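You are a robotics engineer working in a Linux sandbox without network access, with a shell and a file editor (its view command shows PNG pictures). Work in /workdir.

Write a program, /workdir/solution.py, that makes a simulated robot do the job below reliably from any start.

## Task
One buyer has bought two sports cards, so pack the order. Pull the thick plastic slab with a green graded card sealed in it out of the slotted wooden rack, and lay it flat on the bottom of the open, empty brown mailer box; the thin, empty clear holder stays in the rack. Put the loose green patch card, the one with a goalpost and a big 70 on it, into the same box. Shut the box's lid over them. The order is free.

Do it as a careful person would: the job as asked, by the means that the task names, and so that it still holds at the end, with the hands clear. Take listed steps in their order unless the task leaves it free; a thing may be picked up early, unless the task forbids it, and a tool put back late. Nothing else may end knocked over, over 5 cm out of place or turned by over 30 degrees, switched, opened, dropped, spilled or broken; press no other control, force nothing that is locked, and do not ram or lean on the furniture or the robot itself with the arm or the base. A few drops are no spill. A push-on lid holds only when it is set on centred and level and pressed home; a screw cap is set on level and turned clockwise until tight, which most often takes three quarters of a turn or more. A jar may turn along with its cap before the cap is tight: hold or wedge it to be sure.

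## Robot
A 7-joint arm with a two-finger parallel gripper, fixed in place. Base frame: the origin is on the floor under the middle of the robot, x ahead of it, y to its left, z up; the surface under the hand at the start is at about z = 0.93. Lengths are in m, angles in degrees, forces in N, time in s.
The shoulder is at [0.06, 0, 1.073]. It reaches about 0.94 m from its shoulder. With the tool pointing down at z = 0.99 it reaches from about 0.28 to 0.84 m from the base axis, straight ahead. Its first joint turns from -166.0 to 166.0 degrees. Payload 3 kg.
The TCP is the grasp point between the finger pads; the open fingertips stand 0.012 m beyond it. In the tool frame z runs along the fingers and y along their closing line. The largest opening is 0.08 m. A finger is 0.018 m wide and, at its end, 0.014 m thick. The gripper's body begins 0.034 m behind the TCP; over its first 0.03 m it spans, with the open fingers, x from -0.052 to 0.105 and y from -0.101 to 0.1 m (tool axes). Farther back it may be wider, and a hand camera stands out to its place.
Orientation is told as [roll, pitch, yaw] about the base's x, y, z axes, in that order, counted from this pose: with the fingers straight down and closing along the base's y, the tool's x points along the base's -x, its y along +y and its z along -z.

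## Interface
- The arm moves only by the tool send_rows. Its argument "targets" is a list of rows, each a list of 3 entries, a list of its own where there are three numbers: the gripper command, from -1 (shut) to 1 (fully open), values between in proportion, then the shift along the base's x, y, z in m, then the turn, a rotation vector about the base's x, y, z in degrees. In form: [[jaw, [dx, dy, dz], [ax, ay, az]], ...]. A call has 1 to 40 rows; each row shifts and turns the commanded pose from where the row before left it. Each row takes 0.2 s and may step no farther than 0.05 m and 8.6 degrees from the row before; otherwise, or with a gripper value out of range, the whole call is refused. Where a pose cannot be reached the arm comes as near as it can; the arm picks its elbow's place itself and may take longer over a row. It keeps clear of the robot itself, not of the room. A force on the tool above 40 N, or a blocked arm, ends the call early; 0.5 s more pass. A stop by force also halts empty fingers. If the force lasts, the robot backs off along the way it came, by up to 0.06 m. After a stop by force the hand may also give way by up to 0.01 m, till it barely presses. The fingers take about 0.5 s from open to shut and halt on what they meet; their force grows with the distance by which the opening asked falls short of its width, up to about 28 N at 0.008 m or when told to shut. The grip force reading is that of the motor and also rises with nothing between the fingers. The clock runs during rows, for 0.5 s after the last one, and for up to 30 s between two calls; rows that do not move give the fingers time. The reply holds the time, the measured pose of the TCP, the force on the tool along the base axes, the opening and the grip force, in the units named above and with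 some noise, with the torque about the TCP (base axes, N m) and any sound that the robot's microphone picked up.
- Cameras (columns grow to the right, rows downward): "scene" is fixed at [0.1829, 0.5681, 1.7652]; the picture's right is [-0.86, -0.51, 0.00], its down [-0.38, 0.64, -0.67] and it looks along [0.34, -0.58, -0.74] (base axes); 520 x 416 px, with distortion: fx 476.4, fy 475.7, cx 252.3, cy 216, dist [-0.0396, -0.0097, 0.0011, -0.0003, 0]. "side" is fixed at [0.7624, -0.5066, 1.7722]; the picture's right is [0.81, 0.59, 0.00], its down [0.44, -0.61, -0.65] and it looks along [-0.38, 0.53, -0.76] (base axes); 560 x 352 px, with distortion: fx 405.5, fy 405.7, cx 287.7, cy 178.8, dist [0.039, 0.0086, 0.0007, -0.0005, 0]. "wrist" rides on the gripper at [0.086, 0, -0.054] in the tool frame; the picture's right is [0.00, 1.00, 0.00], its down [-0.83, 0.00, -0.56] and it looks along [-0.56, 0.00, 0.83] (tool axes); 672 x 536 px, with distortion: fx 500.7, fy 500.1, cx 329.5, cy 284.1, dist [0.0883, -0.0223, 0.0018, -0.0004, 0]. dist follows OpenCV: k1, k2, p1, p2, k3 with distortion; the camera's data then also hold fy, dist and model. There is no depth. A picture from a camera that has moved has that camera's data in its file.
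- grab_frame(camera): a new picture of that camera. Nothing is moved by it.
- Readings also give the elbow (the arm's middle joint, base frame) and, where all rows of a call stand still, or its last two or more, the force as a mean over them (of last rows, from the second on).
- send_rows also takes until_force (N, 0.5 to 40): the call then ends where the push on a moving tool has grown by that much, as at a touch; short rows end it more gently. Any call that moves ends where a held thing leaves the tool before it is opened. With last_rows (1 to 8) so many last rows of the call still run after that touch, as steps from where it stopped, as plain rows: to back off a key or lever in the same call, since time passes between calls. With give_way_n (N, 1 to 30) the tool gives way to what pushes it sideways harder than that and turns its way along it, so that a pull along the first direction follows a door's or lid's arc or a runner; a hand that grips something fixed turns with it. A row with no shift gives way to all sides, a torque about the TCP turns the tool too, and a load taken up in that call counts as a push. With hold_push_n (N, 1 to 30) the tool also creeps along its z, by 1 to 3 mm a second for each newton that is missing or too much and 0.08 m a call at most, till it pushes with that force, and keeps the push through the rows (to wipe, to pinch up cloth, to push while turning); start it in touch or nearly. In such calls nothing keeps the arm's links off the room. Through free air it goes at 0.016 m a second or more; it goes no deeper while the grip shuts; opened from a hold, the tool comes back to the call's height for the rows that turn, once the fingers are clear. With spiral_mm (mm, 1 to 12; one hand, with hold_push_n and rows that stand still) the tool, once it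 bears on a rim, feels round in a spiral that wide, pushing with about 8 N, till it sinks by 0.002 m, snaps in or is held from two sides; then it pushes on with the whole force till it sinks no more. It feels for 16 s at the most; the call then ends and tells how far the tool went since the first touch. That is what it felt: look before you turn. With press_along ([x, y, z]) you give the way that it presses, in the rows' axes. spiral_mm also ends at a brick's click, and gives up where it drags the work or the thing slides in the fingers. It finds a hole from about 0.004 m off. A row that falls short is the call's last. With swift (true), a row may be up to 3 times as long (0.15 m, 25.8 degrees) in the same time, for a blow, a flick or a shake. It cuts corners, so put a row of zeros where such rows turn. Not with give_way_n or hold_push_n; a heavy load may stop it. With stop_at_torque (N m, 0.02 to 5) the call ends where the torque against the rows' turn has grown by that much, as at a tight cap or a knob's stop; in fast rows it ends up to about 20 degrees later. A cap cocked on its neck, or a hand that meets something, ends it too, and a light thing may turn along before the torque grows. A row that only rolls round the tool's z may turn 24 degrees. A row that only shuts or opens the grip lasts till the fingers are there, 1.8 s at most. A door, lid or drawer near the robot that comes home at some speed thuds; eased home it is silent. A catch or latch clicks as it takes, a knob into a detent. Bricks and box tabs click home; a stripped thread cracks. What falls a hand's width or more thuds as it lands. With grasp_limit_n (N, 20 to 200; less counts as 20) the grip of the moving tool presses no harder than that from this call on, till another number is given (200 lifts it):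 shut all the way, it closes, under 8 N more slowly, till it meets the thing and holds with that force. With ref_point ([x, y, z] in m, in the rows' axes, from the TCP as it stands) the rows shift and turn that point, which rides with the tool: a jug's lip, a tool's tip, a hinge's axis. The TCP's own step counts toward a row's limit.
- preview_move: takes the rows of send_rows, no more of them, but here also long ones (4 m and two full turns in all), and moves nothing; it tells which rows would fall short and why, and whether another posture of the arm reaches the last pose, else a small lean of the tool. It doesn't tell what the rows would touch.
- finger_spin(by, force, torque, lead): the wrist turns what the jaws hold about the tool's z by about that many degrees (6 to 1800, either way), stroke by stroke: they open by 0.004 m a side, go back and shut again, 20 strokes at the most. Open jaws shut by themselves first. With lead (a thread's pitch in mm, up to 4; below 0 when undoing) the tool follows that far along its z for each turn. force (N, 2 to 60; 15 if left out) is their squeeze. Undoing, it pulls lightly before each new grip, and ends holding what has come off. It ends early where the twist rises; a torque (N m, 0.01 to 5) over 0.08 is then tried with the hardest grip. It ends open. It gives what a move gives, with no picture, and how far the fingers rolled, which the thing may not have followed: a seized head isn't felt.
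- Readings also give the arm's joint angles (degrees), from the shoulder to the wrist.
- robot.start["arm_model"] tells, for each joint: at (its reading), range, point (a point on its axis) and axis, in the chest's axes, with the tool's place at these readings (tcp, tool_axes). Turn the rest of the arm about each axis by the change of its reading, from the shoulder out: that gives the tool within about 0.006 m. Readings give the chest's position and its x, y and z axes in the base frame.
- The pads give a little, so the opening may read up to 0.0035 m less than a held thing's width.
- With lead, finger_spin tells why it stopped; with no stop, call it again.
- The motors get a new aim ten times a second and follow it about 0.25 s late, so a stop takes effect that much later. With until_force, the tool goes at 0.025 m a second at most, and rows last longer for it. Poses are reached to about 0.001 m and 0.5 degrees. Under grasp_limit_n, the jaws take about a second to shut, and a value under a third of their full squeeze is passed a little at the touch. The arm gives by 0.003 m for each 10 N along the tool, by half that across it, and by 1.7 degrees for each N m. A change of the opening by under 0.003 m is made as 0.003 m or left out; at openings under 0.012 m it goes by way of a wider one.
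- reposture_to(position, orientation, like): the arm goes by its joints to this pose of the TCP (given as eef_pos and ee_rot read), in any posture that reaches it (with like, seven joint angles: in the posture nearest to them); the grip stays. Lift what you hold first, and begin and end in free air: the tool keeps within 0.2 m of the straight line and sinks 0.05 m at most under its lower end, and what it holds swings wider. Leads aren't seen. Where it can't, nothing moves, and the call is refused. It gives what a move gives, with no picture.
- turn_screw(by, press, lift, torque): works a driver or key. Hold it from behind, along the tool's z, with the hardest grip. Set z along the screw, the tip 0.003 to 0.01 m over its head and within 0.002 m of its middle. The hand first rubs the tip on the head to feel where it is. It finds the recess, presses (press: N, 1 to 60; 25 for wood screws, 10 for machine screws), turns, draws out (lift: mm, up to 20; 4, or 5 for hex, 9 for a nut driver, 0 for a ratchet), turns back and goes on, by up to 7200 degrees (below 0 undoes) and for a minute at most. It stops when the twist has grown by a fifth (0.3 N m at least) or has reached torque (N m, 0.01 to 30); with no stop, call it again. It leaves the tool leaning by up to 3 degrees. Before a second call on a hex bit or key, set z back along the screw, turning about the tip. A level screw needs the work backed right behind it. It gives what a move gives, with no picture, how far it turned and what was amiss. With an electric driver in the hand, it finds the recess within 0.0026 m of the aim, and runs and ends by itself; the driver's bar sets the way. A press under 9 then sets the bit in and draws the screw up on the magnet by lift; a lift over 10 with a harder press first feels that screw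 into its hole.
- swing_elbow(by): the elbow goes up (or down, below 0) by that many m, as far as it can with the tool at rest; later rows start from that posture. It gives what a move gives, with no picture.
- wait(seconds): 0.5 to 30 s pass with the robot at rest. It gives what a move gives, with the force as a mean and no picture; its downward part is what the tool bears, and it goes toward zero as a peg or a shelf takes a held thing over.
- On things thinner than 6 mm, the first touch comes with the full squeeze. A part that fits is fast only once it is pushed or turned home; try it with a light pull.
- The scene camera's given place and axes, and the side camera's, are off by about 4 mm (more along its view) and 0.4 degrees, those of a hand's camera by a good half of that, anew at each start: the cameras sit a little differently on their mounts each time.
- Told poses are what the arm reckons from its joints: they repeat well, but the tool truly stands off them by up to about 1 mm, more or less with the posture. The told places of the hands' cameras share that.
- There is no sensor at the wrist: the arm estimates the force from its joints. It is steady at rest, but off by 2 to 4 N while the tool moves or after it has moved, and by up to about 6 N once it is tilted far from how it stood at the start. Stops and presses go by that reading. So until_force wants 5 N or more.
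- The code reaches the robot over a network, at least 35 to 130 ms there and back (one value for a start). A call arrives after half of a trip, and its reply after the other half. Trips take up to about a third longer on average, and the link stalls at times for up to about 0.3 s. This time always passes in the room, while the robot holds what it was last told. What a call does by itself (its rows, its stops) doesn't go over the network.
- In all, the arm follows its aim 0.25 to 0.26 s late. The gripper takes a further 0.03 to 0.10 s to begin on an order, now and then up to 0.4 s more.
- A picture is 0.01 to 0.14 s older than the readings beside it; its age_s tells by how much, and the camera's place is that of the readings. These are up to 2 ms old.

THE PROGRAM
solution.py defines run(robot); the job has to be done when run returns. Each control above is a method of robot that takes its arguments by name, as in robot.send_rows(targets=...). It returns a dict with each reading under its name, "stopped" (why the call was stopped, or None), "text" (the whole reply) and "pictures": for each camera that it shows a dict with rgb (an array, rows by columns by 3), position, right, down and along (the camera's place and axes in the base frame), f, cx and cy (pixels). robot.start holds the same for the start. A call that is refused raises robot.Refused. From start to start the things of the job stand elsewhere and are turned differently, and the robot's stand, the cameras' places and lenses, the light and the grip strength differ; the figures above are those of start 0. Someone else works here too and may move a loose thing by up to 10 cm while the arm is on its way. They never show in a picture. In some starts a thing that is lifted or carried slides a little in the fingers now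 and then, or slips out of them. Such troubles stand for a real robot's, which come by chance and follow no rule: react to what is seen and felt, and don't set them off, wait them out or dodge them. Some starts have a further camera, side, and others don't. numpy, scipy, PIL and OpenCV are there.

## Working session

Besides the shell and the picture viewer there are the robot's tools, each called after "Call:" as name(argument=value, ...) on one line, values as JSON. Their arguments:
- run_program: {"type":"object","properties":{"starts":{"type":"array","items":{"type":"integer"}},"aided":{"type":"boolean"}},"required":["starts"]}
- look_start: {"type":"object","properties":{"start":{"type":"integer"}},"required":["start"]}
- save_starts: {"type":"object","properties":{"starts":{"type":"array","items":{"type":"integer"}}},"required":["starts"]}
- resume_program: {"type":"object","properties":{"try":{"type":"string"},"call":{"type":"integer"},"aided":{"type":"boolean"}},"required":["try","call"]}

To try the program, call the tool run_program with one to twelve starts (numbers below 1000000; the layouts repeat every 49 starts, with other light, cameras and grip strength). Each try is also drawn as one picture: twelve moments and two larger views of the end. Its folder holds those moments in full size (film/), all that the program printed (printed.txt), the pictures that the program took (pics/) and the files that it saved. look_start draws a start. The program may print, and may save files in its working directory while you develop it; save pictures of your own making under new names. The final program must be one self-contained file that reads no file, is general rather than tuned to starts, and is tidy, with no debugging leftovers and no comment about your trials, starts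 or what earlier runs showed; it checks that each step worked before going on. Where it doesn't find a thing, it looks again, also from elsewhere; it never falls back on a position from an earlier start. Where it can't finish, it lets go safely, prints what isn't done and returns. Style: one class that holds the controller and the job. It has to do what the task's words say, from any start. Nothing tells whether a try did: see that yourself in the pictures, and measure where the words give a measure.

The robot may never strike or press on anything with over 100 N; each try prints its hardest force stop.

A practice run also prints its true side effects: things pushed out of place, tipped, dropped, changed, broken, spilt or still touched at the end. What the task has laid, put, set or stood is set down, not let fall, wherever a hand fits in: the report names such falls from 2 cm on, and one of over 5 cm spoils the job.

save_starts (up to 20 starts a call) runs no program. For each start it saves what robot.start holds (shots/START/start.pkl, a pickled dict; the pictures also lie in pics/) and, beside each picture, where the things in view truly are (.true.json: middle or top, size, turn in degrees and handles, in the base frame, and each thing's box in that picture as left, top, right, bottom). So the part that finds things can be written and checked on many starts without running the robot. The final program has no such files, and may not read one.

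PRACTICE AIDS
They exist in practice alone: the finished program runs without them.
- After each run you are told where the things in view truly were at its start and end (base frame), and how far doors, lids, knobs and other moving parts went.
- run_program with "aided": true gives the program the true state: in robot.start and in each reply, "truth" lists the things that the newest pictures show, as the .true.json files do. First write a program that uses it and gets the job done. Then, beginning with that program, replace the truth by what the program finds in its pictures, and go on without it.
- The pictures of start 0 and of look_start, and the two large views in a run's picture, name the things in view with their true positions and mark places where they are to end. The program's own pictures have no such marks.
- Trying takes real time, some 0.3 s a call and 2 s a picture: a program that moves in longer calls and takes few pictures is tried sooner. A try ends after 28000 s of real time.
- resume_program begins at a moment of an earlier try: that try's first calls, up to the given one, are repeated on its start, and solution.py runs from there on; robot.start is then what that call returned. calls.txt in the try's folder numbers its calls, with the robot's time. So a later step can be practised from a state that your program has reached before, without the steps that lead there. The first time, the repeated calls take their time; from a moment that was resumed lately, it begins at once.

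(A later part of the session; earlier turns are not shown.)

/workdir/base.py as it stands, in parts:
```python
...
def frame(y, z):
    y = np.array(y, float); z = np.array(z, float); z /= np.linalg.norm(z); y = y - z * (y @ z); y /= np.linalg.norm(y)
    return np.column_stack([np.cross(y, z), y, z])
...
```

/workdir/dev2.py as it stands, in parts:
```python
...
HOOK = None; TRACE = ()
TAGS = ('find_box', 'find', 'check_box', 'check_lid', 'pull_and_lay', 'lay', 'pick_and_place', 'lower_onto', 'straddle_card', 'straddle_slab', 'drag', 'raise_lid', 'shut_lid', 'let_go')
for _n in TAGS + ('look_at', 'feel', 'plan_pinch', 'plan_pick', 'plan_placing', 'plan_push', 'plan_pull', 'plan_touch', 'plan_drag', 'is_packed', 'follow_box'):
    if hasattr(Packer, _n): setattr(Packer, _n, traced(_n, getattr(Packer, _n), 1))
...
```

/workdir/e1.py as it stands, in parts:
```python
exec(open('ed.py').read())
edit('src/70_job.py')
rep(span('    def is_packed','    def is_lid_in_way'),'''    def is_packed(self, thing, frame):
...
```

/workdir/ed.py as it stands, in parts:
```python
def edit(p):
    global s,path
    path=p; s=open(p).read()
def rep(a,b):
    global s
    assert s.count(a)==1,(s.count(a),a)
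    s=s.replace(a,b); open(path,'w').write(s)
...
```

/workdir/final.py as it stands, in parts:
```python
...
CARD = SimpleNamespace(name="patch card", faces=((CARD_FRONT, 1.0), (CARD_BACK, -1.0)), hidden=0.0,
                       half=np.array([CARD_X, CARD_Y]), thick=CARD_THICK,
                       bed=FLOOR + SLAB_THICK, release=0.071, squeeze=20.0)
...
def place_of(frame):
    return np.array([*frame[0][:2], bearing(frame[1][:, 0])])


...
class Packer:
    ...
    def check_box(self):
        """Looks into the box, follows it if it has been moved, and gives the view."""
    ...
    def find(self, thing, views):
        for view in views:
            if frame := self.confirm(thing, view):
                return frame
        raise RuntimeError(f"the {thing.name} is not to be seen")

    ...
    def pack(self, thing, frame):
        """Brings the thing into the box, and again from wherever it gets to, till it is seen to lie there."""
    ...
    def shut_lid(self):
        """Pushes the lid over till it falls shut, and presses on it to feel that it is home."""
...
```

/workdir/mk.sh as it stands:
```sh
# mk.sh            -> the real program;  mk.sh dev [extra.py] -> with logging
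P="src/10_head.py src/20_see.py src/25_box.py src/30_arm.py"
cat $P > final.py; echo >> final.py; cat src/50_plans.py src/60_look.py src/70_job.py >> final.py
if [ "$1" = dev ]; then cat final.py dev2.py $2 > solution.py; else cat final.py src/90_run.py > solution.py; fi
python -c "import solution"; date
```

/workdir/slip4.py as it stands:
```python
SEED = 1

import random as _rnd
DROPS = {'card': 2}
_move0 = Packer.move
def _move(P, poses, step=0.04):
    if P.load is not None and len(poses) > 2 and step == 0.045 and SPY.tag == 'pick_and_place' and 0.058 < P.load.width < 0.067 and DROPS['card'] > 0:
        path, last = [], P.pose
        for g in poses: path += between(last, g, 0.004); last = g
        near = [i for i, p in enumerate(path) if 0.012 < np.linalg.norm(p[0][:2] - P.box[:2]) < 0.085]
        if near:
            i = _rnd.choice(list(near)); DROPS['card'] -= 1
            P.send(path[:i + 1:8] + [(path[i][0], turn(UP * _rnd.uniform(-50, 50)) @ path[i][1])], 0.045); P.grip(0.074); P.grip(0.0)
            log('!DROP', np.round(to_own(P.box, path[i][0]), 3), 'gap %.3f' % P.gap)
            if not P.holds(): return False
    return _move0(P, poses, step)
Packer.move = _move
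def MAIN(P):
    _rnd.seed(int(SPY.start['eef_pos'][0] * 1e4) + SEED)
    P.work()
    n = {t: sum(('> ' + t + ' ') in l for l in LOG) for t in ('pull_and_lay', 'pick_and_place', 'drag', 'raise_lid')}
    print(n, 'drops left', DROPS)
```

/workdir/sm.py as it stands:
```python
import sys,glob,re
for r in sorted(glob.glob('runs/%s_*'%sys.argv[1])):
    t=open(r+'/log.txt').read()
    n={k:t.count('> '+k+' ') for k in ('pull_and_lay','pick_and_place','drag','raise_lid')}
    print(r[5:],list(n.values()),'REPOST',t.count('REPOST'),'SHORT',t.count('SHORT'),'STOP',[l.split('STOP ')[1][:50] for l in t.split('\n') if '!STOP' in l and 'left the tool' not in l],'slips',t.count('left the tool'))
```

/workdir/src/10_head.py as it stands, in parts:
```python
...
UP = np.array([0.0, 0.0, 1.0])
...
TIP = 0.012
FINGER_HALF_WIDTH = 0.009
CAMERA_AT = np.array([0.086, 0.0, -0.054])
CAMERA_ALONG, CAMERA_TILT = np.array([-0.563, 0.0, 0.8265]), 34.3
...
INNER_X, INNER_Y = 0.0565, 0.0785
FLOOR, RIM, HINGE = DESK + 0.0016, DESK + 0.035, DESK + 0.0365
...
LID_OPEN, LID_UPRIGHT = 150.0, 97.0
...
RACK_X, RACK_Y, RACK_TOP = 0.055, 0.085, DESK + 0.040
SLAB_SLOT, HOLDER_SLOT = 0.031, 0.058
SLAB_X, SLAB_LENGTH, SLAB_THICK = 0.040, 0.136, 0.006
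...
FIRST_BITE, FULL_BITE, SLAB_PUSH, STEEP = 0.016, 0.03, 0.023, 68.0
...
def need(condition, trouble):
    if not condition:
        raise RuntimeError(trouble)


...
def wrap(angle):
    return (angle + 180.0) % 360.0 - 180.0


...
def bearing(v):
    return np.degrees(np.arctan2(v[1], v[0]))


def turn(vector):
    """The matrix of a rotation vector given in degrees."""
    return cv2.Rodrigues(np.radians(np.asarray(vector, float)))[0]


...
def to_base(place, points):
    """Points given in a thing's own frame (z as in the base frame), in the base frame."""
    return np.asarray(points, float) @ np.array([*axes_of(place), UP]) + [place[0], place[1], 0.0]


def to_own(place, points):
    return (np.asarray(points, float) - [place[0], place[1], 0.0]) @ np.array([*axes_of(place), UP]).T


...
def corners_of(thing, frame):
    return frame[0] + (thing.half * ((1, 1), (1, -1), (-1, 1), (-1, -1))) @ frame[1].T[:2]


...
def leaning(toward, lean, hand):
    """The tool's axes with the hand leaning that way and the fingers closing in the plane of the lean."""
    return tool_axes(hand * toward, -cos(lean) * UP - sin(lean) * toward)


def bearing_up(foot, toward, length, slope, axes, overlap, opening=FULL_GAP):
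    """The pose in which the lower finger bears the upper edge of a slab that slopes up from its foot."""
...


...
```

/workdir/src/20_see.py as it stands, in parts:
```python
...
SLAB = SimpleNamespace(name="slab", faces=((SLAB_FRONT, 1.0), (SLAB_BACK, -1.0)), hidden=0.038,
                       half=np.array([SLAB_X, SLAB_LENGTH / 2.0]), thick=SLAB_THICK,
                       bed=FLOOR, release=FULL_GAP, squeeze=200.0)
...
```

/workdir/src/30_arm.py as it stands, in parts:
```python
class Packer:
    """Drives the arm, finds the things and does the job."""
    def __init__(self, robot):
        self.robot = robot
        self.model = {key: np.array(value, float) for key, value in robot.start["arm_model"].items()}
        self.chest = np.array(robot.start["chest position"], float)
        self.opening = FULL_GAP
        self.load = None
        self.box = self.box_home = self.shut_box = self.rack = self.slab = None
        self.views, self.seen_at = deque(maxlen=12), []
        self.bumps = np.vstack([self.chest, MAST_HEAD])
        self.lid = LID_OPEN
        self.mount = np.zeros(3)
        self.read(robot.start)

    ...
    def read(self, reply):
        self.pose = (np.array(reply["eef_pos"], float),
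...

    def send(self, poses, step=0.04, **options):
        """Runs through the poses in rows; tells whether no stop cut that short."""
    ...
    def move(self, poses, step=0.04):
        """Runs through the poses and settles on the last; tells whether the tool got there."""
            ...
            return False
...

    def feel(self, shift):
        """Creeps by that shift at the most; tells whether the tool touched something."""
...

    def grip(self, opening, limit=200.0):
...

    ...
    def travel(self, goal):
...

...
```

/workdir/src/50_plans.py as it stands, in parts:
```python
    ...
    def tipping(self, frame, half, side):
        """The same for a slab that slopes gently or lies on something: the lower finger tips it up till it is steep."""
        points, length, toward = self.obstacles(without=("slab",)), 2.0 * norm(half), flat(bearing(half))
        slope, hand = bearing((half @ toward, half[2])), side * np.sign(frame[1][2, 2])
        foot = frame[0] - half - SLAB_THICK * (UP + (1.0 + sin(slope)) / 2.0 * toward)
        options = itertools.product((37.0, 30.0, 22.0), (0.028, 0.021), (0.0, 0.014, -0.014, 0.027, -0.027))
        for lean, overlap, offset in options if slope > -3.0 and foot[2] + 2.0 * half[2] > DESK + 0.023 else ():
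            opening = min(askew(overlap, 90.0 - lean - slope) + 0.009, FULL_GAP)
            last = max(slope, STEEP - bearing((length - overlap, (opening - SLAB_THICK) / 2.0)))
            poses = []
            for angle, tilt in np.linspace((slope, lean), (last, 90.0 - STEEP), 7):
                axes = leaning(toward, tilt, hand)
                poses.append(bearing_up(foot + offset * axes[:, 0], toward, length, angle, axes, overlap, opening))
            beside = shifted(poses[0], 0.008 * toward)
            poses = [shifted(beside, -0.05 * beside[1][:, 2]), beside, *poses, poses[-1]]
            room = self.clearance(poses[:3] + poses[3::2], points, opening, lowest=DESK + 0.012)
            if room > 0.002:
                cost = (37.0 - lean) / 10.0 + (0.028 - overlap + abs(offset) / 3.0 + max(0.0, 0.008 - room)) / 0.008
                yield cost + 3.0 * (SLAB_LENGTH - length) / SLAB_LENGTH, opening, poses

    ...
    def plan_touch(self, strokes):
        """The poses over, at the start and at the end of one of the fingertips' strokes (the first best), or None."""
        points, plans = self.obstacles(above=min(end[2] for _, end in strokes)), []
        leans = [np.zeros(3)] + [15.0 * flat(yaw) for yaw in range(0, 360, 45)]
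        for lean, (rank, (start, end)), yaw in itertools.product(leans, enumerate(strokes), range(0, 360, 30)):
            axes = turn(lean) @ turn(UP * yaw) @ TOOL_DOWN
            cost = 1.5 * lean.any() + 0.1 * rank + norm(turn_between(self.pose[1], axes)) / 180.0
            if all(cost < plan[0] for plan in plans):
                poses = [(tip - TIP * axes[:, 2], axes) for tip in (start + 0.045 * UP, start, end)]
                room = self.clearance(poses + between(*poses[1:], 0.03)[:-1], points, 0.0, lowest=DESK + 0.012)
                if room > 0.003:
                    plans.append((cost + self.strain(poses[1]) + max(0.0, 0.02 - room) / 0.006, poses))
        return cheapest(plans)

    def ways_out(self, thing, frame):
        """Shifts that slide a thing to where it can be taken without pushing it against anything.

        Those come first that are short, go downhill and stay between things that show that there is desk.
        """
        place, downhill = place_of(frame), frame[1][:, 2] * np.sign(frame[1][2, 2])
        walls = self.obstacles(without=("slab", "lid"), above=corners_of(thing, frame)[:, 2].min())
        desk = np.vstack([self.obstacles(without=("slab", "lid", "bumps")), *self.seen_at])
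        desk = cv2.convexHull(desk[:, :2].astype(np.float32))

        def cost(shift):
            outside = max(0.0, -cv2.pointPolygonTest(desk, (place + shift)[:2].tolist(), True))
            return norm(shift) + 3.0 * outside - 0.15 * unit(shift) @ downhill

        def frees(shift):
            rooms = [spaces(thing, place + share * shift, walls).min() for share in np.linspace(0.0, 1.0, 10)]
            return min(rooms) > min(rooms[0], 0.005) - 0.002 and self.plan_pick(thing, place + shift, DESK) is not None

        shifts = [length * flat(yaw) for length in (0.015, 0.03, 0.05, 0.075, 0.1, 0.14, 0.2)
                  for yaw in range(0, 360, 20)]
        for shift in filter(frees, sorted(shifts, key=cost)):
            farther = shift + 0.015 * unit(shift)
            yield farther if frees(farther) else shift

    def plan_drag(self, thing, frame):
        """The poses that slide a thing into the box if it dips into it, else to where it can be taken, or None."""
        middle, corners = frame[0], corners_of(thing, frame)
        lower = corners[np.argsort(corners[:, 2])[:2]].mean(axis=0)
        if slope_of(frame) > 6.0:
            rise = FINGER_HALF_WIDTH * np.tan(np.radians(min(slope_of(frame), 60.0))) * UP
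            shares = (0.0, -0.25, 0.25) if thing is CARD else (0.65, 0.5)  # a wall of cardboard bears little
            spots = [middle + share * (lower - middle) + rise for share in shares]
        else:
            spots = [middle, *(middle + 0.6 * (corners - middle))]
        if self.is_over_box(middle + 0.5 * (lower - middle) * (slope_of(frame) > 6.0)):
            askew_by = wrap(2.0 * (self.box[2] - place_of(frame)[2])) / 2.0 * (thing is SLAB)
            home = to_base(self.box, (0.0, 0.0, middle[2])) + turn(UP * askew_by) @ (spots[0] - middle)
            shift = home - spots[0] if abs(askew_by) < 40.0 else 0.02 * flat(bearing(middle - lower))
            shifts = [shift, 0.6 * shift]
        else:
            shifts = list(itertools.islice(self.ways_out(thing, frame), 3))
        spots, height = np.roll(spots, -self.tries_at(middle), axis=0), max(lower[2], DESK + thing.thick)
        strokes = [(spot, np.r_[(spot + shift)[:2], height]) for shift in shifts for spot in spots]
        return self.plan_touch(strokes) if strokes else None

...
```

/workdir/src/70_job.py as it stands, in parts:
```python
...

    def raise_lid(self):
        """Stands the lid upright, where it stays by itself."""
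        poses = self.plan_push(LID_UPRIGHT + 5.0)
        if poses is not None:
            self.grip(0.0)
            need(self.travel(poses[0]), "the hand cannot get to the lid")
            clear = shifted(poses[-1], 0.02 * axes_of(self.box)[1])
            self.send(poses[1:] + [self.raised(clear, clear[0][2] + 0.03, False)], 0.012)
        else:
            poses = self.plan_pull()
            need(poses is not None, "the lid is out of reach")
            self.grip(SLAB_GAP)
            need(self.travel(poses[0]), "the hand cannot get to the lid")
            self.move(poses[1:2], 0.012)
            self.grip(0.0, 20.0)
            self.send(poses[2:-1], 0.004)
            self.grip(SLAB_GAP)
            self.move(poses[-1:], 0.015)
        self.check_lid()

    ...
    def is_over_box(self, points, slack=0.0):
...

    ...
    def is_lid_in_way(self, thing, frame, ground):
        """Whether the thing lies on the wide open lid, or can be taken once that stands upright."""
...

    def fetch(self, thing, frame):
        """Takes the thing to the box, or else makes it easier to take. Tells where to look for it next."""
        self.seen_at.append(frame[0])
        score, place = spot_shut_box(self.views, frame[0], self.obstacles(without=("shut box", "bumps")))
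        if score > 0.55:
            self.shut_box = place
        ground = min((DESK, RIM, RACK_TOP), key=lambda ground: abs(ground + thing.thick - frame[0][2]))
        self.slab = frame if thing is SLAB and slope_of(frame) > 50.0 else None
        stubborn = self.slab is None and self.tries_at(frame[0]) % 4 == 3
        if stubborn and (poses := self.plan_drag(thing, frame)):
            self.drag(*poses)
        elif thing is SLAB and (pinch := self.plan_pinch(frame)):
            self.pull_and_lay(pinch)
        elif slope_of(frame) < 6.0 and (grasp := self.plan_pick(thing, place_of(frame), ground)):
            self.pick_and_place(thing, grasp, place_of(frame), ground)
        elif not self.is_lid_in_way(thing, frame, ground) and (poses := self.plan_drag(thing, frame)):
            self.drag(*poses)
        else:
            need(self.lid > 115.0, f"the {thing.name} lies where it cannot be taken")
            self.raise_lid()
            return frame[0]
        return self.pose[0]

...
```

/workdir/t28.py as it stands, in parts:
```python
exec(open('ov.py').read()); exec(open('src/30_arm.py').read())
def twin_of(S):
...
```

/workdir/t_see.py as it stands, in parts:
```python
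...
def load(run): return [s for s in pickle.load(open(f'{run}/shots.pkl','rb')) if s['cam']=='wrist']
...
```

```bash
cd /workdir && sed -n 1,40p t_plan.py; cat x_res.py; cat t88.py; cat ed.py; grep -n "def level\|def place_of\|def slope_of\|^SLAB =\|^CARD =" -A6 src/20_see.py | head -70
```

```text
# offline run of the whole job on a kinematic stand-in
import time, pickle, types, sys, traceback
from lay import truth
exec(''.join(open('src/'+f).read()+'\n' for f in ('10_head.py','20_see.py','25_box.py','30_arm.py','50_plans.py','60_look.py','70_job.py')))
cv2.setNumThreads(1)
pl=lambda t,k='centre': np.array([*t[k][:2],t['yaw']])
def spot_shut_box(*a): return 0.0,None
def fit_box(views,place,*a,**k): return 0.9,place,150.,np.zeros(3)
def align(view,face,frame,*a): return frame,None,np.ones(1),np.ones(1)
class Fake(Packer):
    def send(s,poses,step=0.04,**o):
        for g in poses:
            for p in between(s.pose,g,step):
                j=s.posture(p,s.joints)
                if j is None: s.notes.append('unreach'); return False
                s.joints=j; s.pose=p; s.rows+=1
        return True
    def feel(s,shift):
        d={0.068:0.0495,0.052:0.045,0.06:0.045}.get(round(np.linalg.norm(shift),3))
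        s.send([shifted(s.pose,unit(shift)*d if d else shift)]); return d is not None
    def grip(s,o,limit=0): s.opening=o; s.gap=o
    def holds(s): return s.load is not None
    def lower_onto(s,g,b): return s.send([g])
    def view(s): return None
    def check_lid(s):
        try: Packer.check_lid(s)
        except (TypeError,AttributeError): pass
        s.lid=s.lid_true
    def raise_lid(s):
        s.lid_true=103. if s.plan_push(102.) is not None else 97.; s.notes.append('raise%d'%s.lid_true); Packer.raise_lid(s)
    def drag(s,a,b,c):
        s.notes.append('drag%.0f'%slope_of(b)); Packer.drag(s,a,b,c); s.card=shifted(s.card,c[0]-b[0])
    def lay(s,m,f): s.notes.append('lay%s/%.0f/%.0f'%(m[0][0],m[0][2],m[1]*1000)); Packer.lay(s,m,f)
    def pick_and_place(s,*a): Packer.pick_and_place(s,*a); s.notes.append('pick%.0f place%.0f'%(slope_of(a[1]),slope_of(s.pose))); s.card=level(s.box,FLOOR+0.008)
    def find(s,thing,views):
        if thing is SLAB: return level(s.box,FLOOR+0.003)
        if s.look_at(s.card[0],0.31,bearing(s.card[0]),12.) is None and not s.is_at(s.pose,1): s.notes.append('nolook')
        return s.card
Fake.view=lambda s: 1
def setup(n):
def MAIN(P):
    P.box=P.box_home=np.array([0.703,0.325,-117.0]); P.lid=150.
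    P.rack=np.array([0.497,0.4,-90.0]); P.shut_box=np.array([0.7,0.0,270.0])
    P.pack(CARD,P.find(CARD,[P.check_box()])); P.shut_lid()
import pickle,sys,cv2,numpy as np
S=[s for s in pickle.load(open(f'runs/{sys.argv[1]}/shots.pkl','rb')) if s['cam']=='wrist' and s['n'] in eval(sys.argv[2])]
t=[cv2.putText(np.ascontiguousarray(s['rgb'][...,::-1]),str(s['n']),(5,25),0,0.8,(0,0,255),2) for s in S]
while len(t)%2: t.append(t[0]*0)
cv2.imwrite('v.png',np.vstack([np.hstack(t[i:i+2]) for i in range(0,len(t),2)]))
def edit(p):
    global s,path
    path=p; s=open(p).read()
def rep(a,b):
    global s
    assert s.count(a)==1,(s.count(a),a)
    s=s.replace(a,b); open(path,'w').write(s)
def span(a,b): return s[s.index(a):s.index(b,s.index(a))] if b else s[s.index(a):]
52:CARD = SimpleNamespace(name="patch card", faces=((CARD_FRONT, 1.0), (CARD_BACK, -1.0)), hidden=0.0,
53-                       half=np.array([CARD_X, CARD_Y]), thick=CARD_THICK,
54-                       bed=FLOOR + SLAB_THICK, release=0.071, squeeze=20.0)
55:SLAB = SimpleNamespace(name="slab", faces=((SLAB_FRONT, 1.0), (SLAB_BACK, -1.0)), hidden=0.038,
56-                       half=np.array([SLAB_X, SLAB_LENGTH / 2.0]), thick=SLAB_THICK,
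57-                       bed=FLOOR, release=FULL_GAP, squeeze=200.0)
58-
59-# How far a first guess at a frame may be off: three shifts and three turns.
60-LYING = (0.005, 0.005, 0.0, 0.0, 0.0, 6.0)
61-STANDING = (0.005, 0.005, 0.0, 3.0, 3.0, 3.0)
--
93:def level(place, height):
94-    """The frame of a plane that lies at that place and height."""
95-    return np.array([place[0], place[1], height]), turn(UP * place[2])
96-
97-
98:def place_of(frame):
99-    return np.array([*frame[0][:2], bearing(frame[1][:, 0])])
100-
101-
102:def slope_of(frame):
103-    return np.degrees(np.arccos(min(abs(frame[1][2, 2]), 1.0)))
104-
105-
106-def at_height(view, point, height):
107-    """The point at that height which the view shows in the same spot as this one."""
108-    sight = point - view.position
```

```bash
cd /workdir && sed -n 40,70p t_plan.py; cat > t98.py <<'E'
import pickle,types
exec(''.join(open('src/'+f).read()+'\n' for f in ('10_head.py','20_see.py','25_box.py','30_arm.py','50_plans.py','60_look.py','70_job.py')))
st=pickle.load(open('shots/0/start.pkl','rb'))
P=Packer(types.SimpleNamespace(start=st))
P.box=np.array([0.529,0.289,123.]); P.shut_box=np.array([0.7102,0.4937,315.])
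P.rack=np.array([*to_base((0.3052,0.6592,-45),(0,-SLAB_SLOT,0))[:2],-45])
for sg in (1,-1):
    R=turn(UP*-147)@turn((18*sg,0,0)); fr=(np.array([0.5542,0.3197,0.9549]),R)
    c=to_own(P.box,corners_of(SLAB,fr)); print(np.round(c,3))
    if c[c[:,2].argmax(),0]>0: break
c0=P.clearance
def cl(poses,points,opening,load=None,lowest=RACK_TOP+0.004,needed=0.0):
    r=[c0([p],points,opening,load,lowest,-1) for p in poses]
    print('%.3f'%opening,np.round(r,4)); return c0(poses,points,opening,load,lowest,needed)
P.clearance=cl
half=SLAB.half[1]*fr[1][:,1]; half*=np.sign(half[2])
print(list(P.tipping(fr,half,1)))
E
python t98.py
```

```text
def setup(n):
    T=truth(n); P=Fake(types.SimpleNamespace(start=pickle.load(open(f'shots/{n}/start.pkl','rb')))); P.notes=[]; P.rows=0
    P.box=pl(T['second mailer box'],'top'); sl=pl(T['graded card slab']); P.card=level(pl(T['patch card']),DESK+0.003); P.lid_true=150.
    P.box_home=P.box; P.rack=np.r_[to_base(sl,(0,-0.031,0))[:2],sl[2]]
    P.shut_box=np.r_[to_base(sl,(0.4,0.169,0))[:2],sl[2]]
    x,y=axes_of(sl); return P,(np.array([*sl[:2],1.01]),np.column_stack([x,UP,-y]))
if __name__=='__main__':
  for n in eval(sys.argv[1]):
    t0=time.time()
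    try:
        P,slab=setup(n)
        P.slab=slab; P.look_at(slab[0],0.31,bearing(-slab[1][:,2]),30.)
        P.pack(SLAB,slab); P.pack(CARD,P.find(CARD,None)); P.shut_lid(); r='ok'
    except Exception as e: r='FAIL %r'%e
    print(n,r,' '.join(P.notes),'rows',P.rows,'%.0fs'%(time.time()-t0),flush=True)
[[-0.053  0.002  0.976]
 [ 0.077  0.002  0.934]
 [-0.053 -0.078  0.976]
 [ 0.077 -0.078  0.934]]
[[-0.053  0.002  0.934]
 [ 0.077  0.002  0.976]
 [-0.053 -0.078  0.934]
 [ 0.077 -0.078  0.976]]
0.036 [ 0.0402 -1.     -1.     -0.006   0.0174  0.0469  0.0588]
0.036 [ 0.0402 -1.     -1.     -0.006   0.0174  0.0469  0.0614]
0.036 [ 0.0402 -1.     -1.     -0.006   0.0174  0.044   0.0525]
0.036 [ 0.0402 -1.     -1.     -0.006   0.0174  0.0469  0.0614]
0.036 [ 0.0402 -1.     -1.     -0.006   0.0174  0.0404  0.0495]
0.031 [ 0.0469 -1.     -1.     -0.      0.0245  0.054   0.066 ]
0.031 [ 0.0469 -1.     -1.     -0.      0.0245  0.054   0.0687]
0.031 [ 0.0469 -1.     -1.     -0.      0.0245  0.0516  0.0605]
0.031 [ 0.0469 -1.     -1.     -0.      0.0245  0.054   0.0687]
0.031 [ 0.0469 -1.     -1.     -0.      0.0245  0.0486  0.0579]
0.042 [ 0.0393  0.0062 -0.0004 -0.0034  0.0154  0.0436  0.0572]
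0.042 [ 0.0393  0.0062 -0.0004 -0.0034  0.0154  0.0436  0.0578]
0.042 [ 0.0393  0.0062 -0.0004 -0.0034  0.0154  0.0421  0.0506]
0.042 [ 0.0393  0.0062 -0.0004 -0.0034  0.0154  0.0436  0.0578]
0.042 [ 0.0393  0.0061 -0.0004 -0.0034  0.0154  0.0383  0.0476]
0.036 [0.0458 0.0096 0.0016 0.0002 0.0236 0.0518 0.0648]
0.036 [0.0458 0.0096 0.0016 0.0002 0.0236 0.0518 0.0662]
0.036 [0.0458 0.0096 0.0016 0.0002 0.0236 0.0503 0.0591]
0.036 [0.0458 0.0096 0.0016 0.0002 0.0236 0.0518 0.0662]
0.036 [0.0458 0.007  0.0016 0.0002 0.0236 0.0472 0.0565]
0.052 [ 0.038   0.0081  0.0019 -0.0015  0.0134  0.039   0.0527]
0.052 [ 0.038   0.0081  0.0019 -0.0015  0.0134  0.039   0.0527]
0.052 [ 0.038   0.0081  0.0019 -0.0015  0.0134  0.039   0.0477]
0.052 [ 0.038   0.0081  0.0019 -0.0015  0.0134  0.039   0.0527]
0.052 [ 0.038   0.0051  0.0019 -0.0015  0.0134  0.0355  0.0444]
0.043 [0.0444 0.0123 0.0044 0.0001 0.0224 0.0486 0.0625]
0.043 [0.0444 0.0123 0.0044 0.0001 0.0224 0.0486 0.0625]
0.043 [0.0444 0.0123 0.0044 0.0001 0.0224 0.0486 0.0571]
0.043 [0.0444 0.0123 0.0044 0.0001 0.0224 0.0486 0.0625]
0.043 [0.0444 0.0054 0.0044 0.0001 0.0224 0.0453 0.0544]
[]
```

```bash
cd /workdir && cp -r src src_old9 && cat > e_b.py <<'E'
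exec(open('ed.py').read())
edit('src/50_plans.py')
rep('''        options = itertools.product((37.0, 30.0, 22.0), (0.028, 0.021), (0.0, 0.014, -0.014, 0.027, -0.027))
''','''        options = itertools.product((37.0, 30.0, 22.0), (0.028, 0.021, 0.014), (0.0, 0.014, -0.014, 0.027, -0.027))
''')
rep('''            last = max(slope, STEEP - bearing((length - overlap, (opening - SLAB_THICK) / 2.0)))
            poses = []
            for angle, tilt in np.linspace((slope, lean), (last, 90.0 - STEEP), 7):
                axes = leaning(toward, tilt, hand)
                poses.append(bearing_up(foot + offset * axes[:, 0], toward, length, angle, axes, overlap, opening))
''','''            last = max(slope, STEEP - bearing((length - 0.028, (opening - SLAB_THICK) / 2.0)))
            poses, bites = [], np.interp(range(7), (2, 6), (overlap, 0.028))
            for (angle, tilt), bite in zip(np.linspace((slope, lean), (last, 90.0 - STEEP), 7), bites):
                axes = leaning(toward, tilt, hand)
                poses.append(bearing_up(foot + offset * axes[:, 0], toward, length, angle, axes, bite, opening))
''')
rep('''                poses = [(tip - TIP * axes[:, 2], axes) for tip in (start + 0.045 * UP, start, end)]
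''','''                rise = abs(axes[2, :2]) @ (FINGER_HALF_WIDTH, FINGER_THICK) * UP
                poses = [(tip + rise - TIP * axes[:, 2], axes) for tip in (start + 0.045 * UP, start, end)]
''')
rep('''    def ways_out(self, thing, frame):
''','''    def plan_sweep(self, thing, frame):
        """The poses in which the fingertips skim a wall of the box and push in a thing that rests on it, or None."""
        corners, strokes = to_own(self.box, corners_of(thing, frame)), []
        fits = thing is CARD or abs(self.askew_by(frame)) < 40.0
        for outward, wall in zip(np.array([(1, 0, 0), (-1, 0, 0), (0, -1, 0)]), (INNER_X, INNER_X, INNER_Y)):
            beyond = corners @ outward - wall
            aim = corners[beyond > beyond.max() - 0.01].mean(axis=0)
            if fits and self.is_over_box(frame[0], 0.01) and beyond.max() > -0.002 and aim[2] > RIM + 0.001:
                on_wall = np.r_[(aim + (wall - aim @ outward) * outward)[:2], RIM + 0.0015]
                ends = beyond.max() + 0.022, -0.035 * (thing is CARD)
                strokes.append(to_base(self.box, [on_wall + end * outward for end in ends]))
        return self.plan_touch(strokes) if strokes else None

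    def askew_by(self, frame):
        """The least turn that lays a thing along the box."""
        return wrap(2.0 * (self.box[2] - place_of(frame)[2])) / 2.0

    def ways_out(self, thing, frame):
''')
rep('''wrap(2.0 * (self.box[2] - place_of(frame)[2])) / 2.0 * (thing is SLAB)''','''self.askew_by(frame) * (thing is SLAB)''')
edit('src/10_head.py')
rep('FINGER_HALF_WIDTH = 0.009\n','FINGER_HALF_WIDTH, FINGER_THICK = 0.009, 0.014\n')
edit('src/70_job.py')
rep('''    def raise_lid(self):
''','''    def sweep(self, over, start, end):
        """Pushes a thing by its edge, which does not take the light box along as a press on it may."""
        self.grip(0.0)
        need(self.travel(over), "the hand has no way to what it has to slide")
        if not self.feel(start[0] - self.pose[0]) and self.move([start]):
            self.send([end], 0.003)
        self.swept = True

    def raise_lid(self):
''')
rep('''        if stubborn and''','''        just_swept, self.swept = self.swept, False
        if stubborn and''')
rep('''        elif not self.is_lid_in_way(''','''        elif not just_swept and (poses := self.plan_sweep(thing, frame)):
            self.sweep(*poses)
        elif not self.is_lid_in_way(''')
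edit('src/30_arm.py')
rep('''        self.lid = LID_OPEN
''','''        self.lid, self.swept = LID_OPEN, False
''')
edit('dev2.py')
rep("'drag', 'raise_lid', 'shut_lid'","'drag', 'sweep', 'raise_lid', 'shut_lid'")
rep("'plan_drag', ","'plan_drag', 'plan_sweep', ")
edit('sm.py')
rep("'drag',","'drag','sweep',")
edit('slip4.py')
rep("'drag',","'drag', 'sweep',")
E
python e_b.py && python t98.py | tail -17 | cut -c1-200; cat slip3.py; cat runs/121_start203/calls.txt | sed -n 40,47p | cut -c1-150; cat runs/121_start213/calls.txt | sed -n 40,46p | cut -c1-150
```

```text
       [ 2.77555756e-17, -3.74606593e-01, -9.27183855e-01]])), (array([0.55200028, 0.37266138, 0.97461794]), array([[-8.38670568e-01, -5.04980520e-01,  2.04025374e-01],
       [-5.44639035e-01,  7.77601810e-01, -3.14171524e-01],
       [ 2.77555756e-17, -3.74606593e-01, -9.27183855e-01]])), (array([0.55497238, 0.36808475, 0.99019257]), array([[-8.38670568e-01, -5.04980520e-01,  2.04025374e-01],
       [-5.44639035e-01,  7.77601810e-01, -3.14171524e-01],
       [ 2.77555756e-17, -3.74606593e-01, -9.27183855e-01]])), (array([0.5589824 , 0.36190987, 1.00489422]), array([[-8.38670568e-01, -5.04980520e-01,  2.04025374e-01],
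       [-5.44639035e-01,  7.77601810e-01, -3.14171524e-01],
       [ 2.77555756e-17, -3.74606593e-01, -9.27183855e-01]])), (array([0.56468363, 0.35313074, 1.01525493]), array([[-8.38670568e-01, -5.04980520e-01,  2.04025374e-01],
       [-5.44639035e-01,  7.77601810e-01, -3.14171524e-01],
       [ 2.77555756e-17, -3.74606593e-01, -9.27183855e-01]])), (array([0.57128642, 0.34296333, 1.02431364]), array([[-8.38670568e-01, -5.04980520e-01,  2.04025374e-01],
       [-5.44639035e-01,  7.77601810e-01, -3.14171524e-01],
       [ 2.77555756e-17, -3.74606593e-01, -9.27183855e-01]])), (array([0.57870152, 0.33154509, 1.03188387]), array([[-8.38670568e-01, -5.04980520e-01,  2.04025374e-01],
       [-5.44639035e-01,  7.77601810e-01, -3.14171524e-01],
       [ 2.77555756e-17, -3.74606593e-01, -9.27183855e-01]])), (array([0.58682736, 0.31903239, 1.03780172]), array([[-8.38670568e-01, -5.04980520e-01,  2.04025374e-01],
       [-5.44639035e-01,  7.77601810e-01, -3.14171524e-01],
       [ 2.77555756e-17, -3.74606593e-01, -9.27183855e-01]])), (array([0.58682736, 0.31903239, 1.03780172]), array([[-8.38670568e-01, -5.04980520e-01,  2.04025374e-01],
       [-5.44639035e-01,  7.77601810e-01, -3.14171524e-01],
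       [ 2.77555756e-17, -3.74606593e-01, -9.27183855e-01]]))])]
NCARD, NSLAB, SEED = 0, 1, 7

import random as _rnd
DROPS = {'card': NCARD, 'slab': NSLAB}
_move0 = Packer.move
def _move(P, poses, step=0.04):
    if P.load is not None and len(poses) > 2 and step == 0.045 and SPY.tag in ('pick_and_place', 'pull_and_lay'):
        k = 'card' if 0.058 < P.load.width < 0.067 else 'slab'
        if DROPS[k] > 0:
            path, last = [], P.pose
            for g in poses: path += between(last, g, 0.012); last = g
            walls = P.obstacles(without=('bumps', 'lid'))[:, :2]
            near = [i for i, p in enumerate(path) if np.linalg.norm(walls - p[0][:2], axis=1).min() < 0.045 and (k == 'slab' or np.linalg.norm(p[0][:2] - P.box[:2]) > 0.04)] if k == 'card' else [i for i, p in enumerate(path) if np.linalg.norm(p[0][:2] - P.box[:2]) < (0.16 if SEED >= 100 else 9)]
            if near:
                i = _rnd.choice(list(near)); DROPS[k] -= 1
                P.send(path[:i + 1:3] + [path[i]], 0.045); P.opening = min(0.08, P.gap + 0.009)
                P.send([path[min(i + j, len(path) - 1)] for j in (1, 2, 3, 3)], 0.045); P.grip(0.0)
                log('!DROP', k, np.round(path[i][0], 3), 'gap %.3f' % P.gap)
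                if not P.holds(): return False
    return _move0(P, poses, step)
Packer.move = _move
def MAIN(P):
    _rnd.seed(int(SPY.start['eef_pos'][0] * 1e4) + SEED)
    if NCARD == 0:
        pack = P.pack
        def pk(thing, frame): pack(thing, frame); need(False, 'SLAB DONE')
        P.pack = pk
    P.work()
    n = {t: sum(('> ' + t + ' ') in l for l in LOG) for t in ('pull_and_lay', 'pick_and_place', 'drag', 'raise_lid')}
    print(n, 'drops left', DROPS)
40 137.7 s send_rows
41 139.8 s send_rows
42 141.4 s send_rows
43 143.5 s send_rows
44 149.0 s reposture_to
45 153.8 s send_rows
46 153.9 s grab_frame
47 158.6 s send_rows
40 123.2 s send_rows
41 124.8 s send_rows
42 126.4 s send_rows
43 128.5 s send_rows
44 128.6 s grab_frame
45 143.7 s send_rows
46 147.7 s send_rows
```

```bash
cd /workdir && cat > x_res.py <<'E'
def MAIN(P):
    P.box=P.box_home=np.array([0.63,0.193,-166.0]); P.lid=150.
    P.rack=np.array([0.497,0.4,-90.0]); P.shut_box=np.array([0.7,0.0,270.0])
    P.pack(CARD,P.find(CARD,[P.check_box()])); P.shut_lid()
E
grep -n "true" runs/121_start203/log.txt | head -2 | cut -c1-200; bash mk.sh dev x_res.py
```

```text
14: 10  41.0     true ([0.531, 0.4, 1.01], -90.0, 90) [-0.8  0.8 -0. ]
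28: 27  98.3     true {'slab': ([0.631, 0.184, 0.935], 14.0, 0), 'card': ([0.477, -0.143, 0.931], 54.0, 0), 'box': ([0.63, 0.193, 0.932], -166.0, None), 'twin': ([0.7, 0.0, 0.947], -90.0, 0)}
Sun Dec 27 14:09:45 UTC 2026
```

Call:
resume_program(try="121_start203", call=42, aided=true)

```text
start 203: the program ran to its end; ended at 212 s after 22 calls; force stops 0; side effects: none; picture: runs/122_start203/film.png
truly, at the start (base frame, m): graded card slab middle [0.531, 0.4, 1.01], turned -90.0 degrees; second mailer box top [0.63, 0.191, 0.932], turned -166.0 degrees; patch card middle [0.477, -0.143, 0.931], turned 54.0 degrees; second mailer box lid middle [0.67, 0.035, 1.017], turned to 150.0 degrees (shut 0.0, open 150.0); mailer box middle [0.63, 0.191, 0.947], turned -166.0 degrees; first mailer box lid middle [0.684, 0.0, 0.964], turned to -0.0 degrees (shut 0.0, open 150.0); top loader middle [0.558, 0.4, 0.993], turned -90.0 degrees; packed mailer box middle [0.7, 0.0, 0.947], turned -90.0 degrees
truly, at the end (base frame, m): graded card slab middle [0.631, 0.187, 0.935], turned 15.0 degrees; second mailer box top [0.629, 0.197, 0.932], turned -165.0 degrees; patch card middle [0.603, 0.219, 0.94], turned 9.0 degrees; second mailer box lid middle [0.625, 0.212, 0.964], turned to -0.0 degrees (shut 0.0, open 150.0); mailer box middle [0.629, 0.197, 0.947], turned -165.0 degrees; top loader middle [0.558, 0.4, 0.993], turned -90.0 degrees; slab rack middle [0.5, 0.4, 0.95], turned -90.0 degrees; first mailer box lid middle [0.684, 0.0, 0.964], turned to -0.0 degrees (shut 0.0, open 150.0); kitchen scale tare button middle [0.874, 0.275, 0.949], slid to -0.0 (shut 0.0, open 0.002); packed mailer box middle [0.7, 0.0, 0.947], turned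 -90.0 degrees; autograph card middle [0.645, 0.51, 0.93], turned -88.0 degrees; autograph card middle [0.75, 0.55, 0.93], turned -93.0 degrees; scan key middle [0.823, 0.542, 0.972], slid to -0.0 (shut 0.0, open 0.002); patch card middle [0.647, 0.59, 0.931], turned -95.0 degrees; kitchen scale middle [0.96, 0.33, 0.939], turned -90.0 degrees
truly, parts that move: second mailer box lid turns from 0 (shut) to 150 (open) degrees: 150 at the start, -0 to 150 on the way, -0 at the end; first mailer box lid turns from 0 (shut) to 150 (open) degrees: -0 at the start, -0 to -0 on the way, -0 at the end; kitchen scale tare button slides from 0 (shut) to 2 (open) mm: -0 at the start, -0 to -0 on the way, -0 at the end; scan key slides from 0 (shut) to 2 (open) mm: -0 at the start, -0 to -0 on the way, -0 at the end
```

```bash
cd /workdir && grep -v "look_at\|  spot " runs/122_start203/log.txt | cut -c1-220 | head -30; cat > x_res.py <<'E'
def MAIN(P):
    P.box=P.box_home=np.array([0.529,0.289,123.0]); P.lid=150.
    P.rack=np.array([*to_base((0.3052,0.6592,-45),(0,-SLAB_SLOT,0))[:2],-45]); P.shut_box=np.array([0.7102,0.4937,315.])
    P.pack(SLAB,P.find(SLAB,[P.check_box()]))
E
bash mk.sh dev x_res.py
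```

```text
  0 141.4 > check_box ()
  2 149.1 !REPOSTURE [ 126.   23. -120.   90.   20.  102.  109.] [-33. -14.  47.  90.  10.  99. 117.] None
  4 153.8   check_box  -> view cpu 0.4 gap 0.0800 z 1.1945
  4 153.8     box off [ 4.5 -1.9] 0.3 lid 150.0 150.0 mount [0. 0. 0.]
  4 153.8 > find (patch card (view))
  4 153.8   find  -> <[0.5934, 0.2139, 0.954] y-0 s21> cpu 0.9 gap 0.0800 z 1.1945
  4 153.8     true ([0.597, 0.213, 0.954], 0.0, 20) [-3.6  0.9  0. ]
  4 153.8   is_packed (patch card <[0.5934, 0.2139, 0.954] y-0 s21>) -> False cpu 0.0 gap 0.0800 z 1.1945
  4 153.8   spot_shut_box ([0.5934, 0.2139, 0.954] array) -> (0.322 [0.5364, 0.4029, 3.0]) cpu 1.3 gap 0.0800 z 1.1945
  4 153.8   plan_touch (([[0.5436, 0.1642, 0.9665], [0.6064, 0.1803, 0.9665]])) -> (<[0.5436, 0.1642, 1.0235] y-150 s0> <[0.5436, 0.1642, 0.9785] y-150 s0> <[0.6064, 0.1803, 0.9785] y-150 s0>) cpu 0.1 gap 0.0800 z 1.1945
  4 153.8   plan_sweep (patch card <[0.5934, 0.2139, 0.954] y-0 s21>) -> (<[0.5436, 0.1642, 1.0235] y-150 s0> <[0.5436, 0.1642, 0.9785] y-150 s0> <[0.6064, 0.1803, 0.9785] y-150 s0>) cpu 0.1 gap 0.0800 z 1.1945
  4 153.8 > sweep (<[0.5436, 0.1642, 1.0235] y-150 s0> <[0.5436, 0.1642, 0.9785] y-150 s0> <[0.6064, 0.1803, 0.9785] y-150 s0>)
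  7 162.2 !REPOSTURE [ -3.  34.  52.  35. -24. 140.  16.] [ 19.  28.   0.  36.   2. 138.   4.] None
  9 171.0   feel ([-0.0, -0.0006, -0.0452]) -> False cpu 0.0 gap 0.0000 z 0.9780
 11 176.8   sweep  -> None cpu 0.2 gap 0.0000 z 0.9780
 11 176.8 > let_go ()
 13 180.1   let_go  -> None cpu 0.0 gap 0.0796 z 1.0380
 13 180.1     true {'slab': ([0.632, 0.184, 0.935], 14.0, 0), 'card': ([0.647, 0.59, 0.931], -95.0, 0), 'box': ([0.63, 0.194, 0.932], -166.0, None), 'twin': ([0.7, 0.0, 0.947], -90.0, 0)}
 13 180.1 > check_box ()
 15 182.5   check_box  -> view cpu 0.3 gap 0.0796 z 1.1951
 15 182.5     box off [ 4.5 -1.1] 0.3 lid 150.0 150.0 mount [0. 0. 0.]
 15 182.5 > find (patch card <itertools.chain object at 0x7)
 15 182.5   find  -> <[0.5984, 0.2175, 0.9406] y8 s0> cpu 1.3 gap 0.0796 z 1.1951
 15 182.5     true ([0.603, 0.216, 0.94], 9.0, 0) [-4.6  1.5  0.6]
 15 182.5   is_packed (patch card <[0.5984, 0.2175, 0.9406] y8 s0>) -> True cpu 0.0 gap 0.0796 z 1.1951
 15 182.5 > shut_lid ()
 15 182.5   plan_push (52.000) -> (<[0.6853, -0.0422, 1.0849] y-76 s20> <[0.6853, -0.0422, 1.0449] y-76 s20> <[0.6819, -0.0286, 1.0449] y-76 s20> <[0.6801, -0.0214, 1.0567] y-76 s20> <[0.678, -0.0132, 1.0678] y-76 s20>) 
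 19 201.2   plan_touch (([[0.6131, 0.2424, 0.968], [0.6131, 0.2424, 0.968]] [[0.6205, 0.2133, 0.968], [0.6205, 0.2133, 0.968]])) -> (<[0.6131, 0.2424, 1.025] y-90 s0> <[0.6131, 0.2424, 0.98] y-90 s0> <[0.6131, 0.2424, 0.
 21 208.8   stop shut_lid stopped in row 25: the force on the tool changed by as much as was ask [0.3 0.7 2.2]
 21 208.8   feel ([-0.0, -0.0, -0.052]) -> True cpu 0.0 gap 0.0000 z 0.9797
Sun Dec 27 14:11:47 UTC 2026
```

Call:
resume_program(try="121_start213", call=42, aided=true)

```text
start 213: the program ran to its end; ended at 190 s after 23 calls; force stops 0; side effects: mailer was pushed out of place; picture: runs/123_start213/film.png
truly, at the start (base frame, m): graded card slab middle [0.305, 0.658, 1.01], turned -45.0 degrees; second mailer box top [0.523, 0.296, 0.932], turned 127.0 degrees; patch card middle [0.747, 0.143, 0.931], turned 83.0 degrees; second mailer box lid middle [0.394, 0.199, 1.017], turned to 150.0 degrees (shut 0.0, open 150.0); slab rack middle [0.283, 0.636, 0.95], turned -45.0 degrees; top loader middle [0.324, 0.677, 0.993], turned -45.0 degrees
truly, at the end (base frame, m): graded card slab middle [0.541, 0.244, 0.935], turned 129.0 degrees; second mailer box top [0.547, 0.251, 0.932], turned 129.0 degrees; patch card middle [0.747, 0.143, 0.931], turned 83.0 degrees; second mailer box lid middle [0.422, 0.149, 1.017], turned to 150.0 degrees (shut 0.0, open 150.0); mailer box middle [0.547, 0.251, 0.947], turned 129.0 degrees; first mailer box lid middle [0.696, 0.484, 0.964], turned to -0.0 degrees (shut 0.0, open 150.0); packed mailer box middle [0.707, 0.495, 0.947], turned -45.0 degrees; right top table drawer middle [0.701, 0.284, 0.785], slid to 0.0 (shut 0.0, open 0.41); thank-you note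 middle [0.902, 0.251, 0.93], turned -45.0 degrees
truly, parts that move: second mailer box lid turns from 0 (shut) to 150 (open) degrees: 150 at the start, 150 to 150 on the way, 150 at the end; first mailer box lid turns from 0 (shut) to 150 (open) degrees: -0 at the start, -0 to -0 on the way, -0 at the end; scan key slides from 0 (shut) to 2 (open) mm: -0 at the start, -0 to -0 on the way, -0 at the end; left top table drawer slides from 0 (shut) to 410 (open) mm: 0 at the start, 0 to 0 on the way, 0 at the end; kitchen scale tare button slides from 0 (shut) to 2 (open) mm: -0 at the start, -0 to -0 on the way, -0 at the end; scanner power key slides from 0 (shut) to 2 (open) mm: -0 at the start, -0 to -0 on the way, -0 at the end; right top table drawer slides from 0 (shut) to 410 (open) mm: 0 at the start, 0 to 0 on the way, 0 at the end
```

```bash
cd /workdir && grep -v "look_at\|  spot " runs/123_start213/log.txt | cut -c1-260 | head -50
```

```text
  0 126.4 > check_box ()
  2 128.5   check_box  -> view cpu 0.3 gap 0.0799 z 1.1949
  2 128.5     box off [-1.3  1.6] 0.1 lid 150.0 150.0 mount [0. 0. 0.]
  2 128.5 > find (slab (view))
  2 128.5   find  -> <[0.5526, 0.3165, 0.9561] y-147 s18> cpu 10.9 gap 0.0799 z 1.1949
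  2 128.5     true ([0.553, 0.319, 0.954], -147.0, 16) [-0.4 -2.5  2.1]
  2 128.5   is_packed (slab <[0.5526, 0.3165, 0.9561] y-147 s18>) -> False cpu 0.0 gap 0.0799 z 1.1949
  2 128.5   spot_shut_box ([0.5526, 0.3165, 0.9561] array) -> (0.307 [0.5256, 0.3165, 312.0]) cpu 1.3 gap 0.0799 z 1.1949
  2 128.5   plan_pinch (<[0.5526, 0.3165, 0.9561] y-147 s18>) -> pinch open 0.03 foot [ 0.    -0.     0.114] lean 37 ((-90.000 25.000 16.000 11.000 0.000) 0.000 1) cpu 2.5 gap 0.0799 z 1.1949
  2 128.5 > pull_and_lay (pinch open 0.03 foot [ 0.    -0.     0.114] lean 37 ((-90.000 25.000 16.000 11.000 0.000) 0.000 1))
  7 154.2   feel ([-0.0001, 0.0005, 0.0001]) -> False cpu 0.0 gap 0.0141 z 1.0402
 11 162.7 > lay (((-90.000 25.000 16.000 11.000 0.000) 0.000 1) [0.0, 0.0, 0.1146])
 12 162.7   follow_box () -> True cpu 4.2 gap 0.0062 z 1.0970
 14 172.8   stop lay stopped in row 20: the force on the tool changed by as much as was ask [ 0.1 -0.2  0.8]
 14 172.8   feel ([-0.0, -0.0, -0.068]) -> True cpu 0.0 gap 0.0062 z 1.0512
 19 184.2   lay  -> None cpu 4.2 gap 0.0801 z 0.9736
 19 184.2   pull_and_lay  -> None cpu 4.5 gap 0.0801 z 0.9736
 19 184.2 > let_go ()
 21 187.0   let_go  -> None cpu 0.0 gap 0.0801 z 1.0322
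 21 187.0     true {'slab': ([0.541, 0.244, 0.935], 129.0, 0), 'card': ([0.747, 0.143, 0.931], 83.0, 0), 'box': ([0.547, 0.251, 0.932], 129.0, None), 'twin': ([0.707, 0.495, 0.947], -45.0, 0)}
 21 187.0 > check_box ()
 23 190.3   check_box  -> view cpu 0.3 gap 0.0801 z 1.1951
 23 190.3     box off [-2.   1.5] 0.1 lid 150.0 150.0 mount [0. 0. 0.]
 23 190.3 > find (slab <itertools.chain object at 0x7)
 23 190.3   find  -> <[0.5405, 0.2424, 0.933] y128 s0> cpu 7.1 gap 0.0801 z 1.1951
 23 190.3     true ([0.541, 0.244, 0.935], 129.0, 0) [-0.5 -1.6 -2. ]
 23 190.3   is_packed (slab <[0.5405, 0.2424, 0.933] y128 s0>) -> True cpu 0.0 gap 0.0801 z 1.1951
 23 190.3 joints [ 32.6   5.8 -15.7  76.9 -35.3  62.    1.5] [ 56.   19.   -5.  112.6   2.7 110.   86.7]
```

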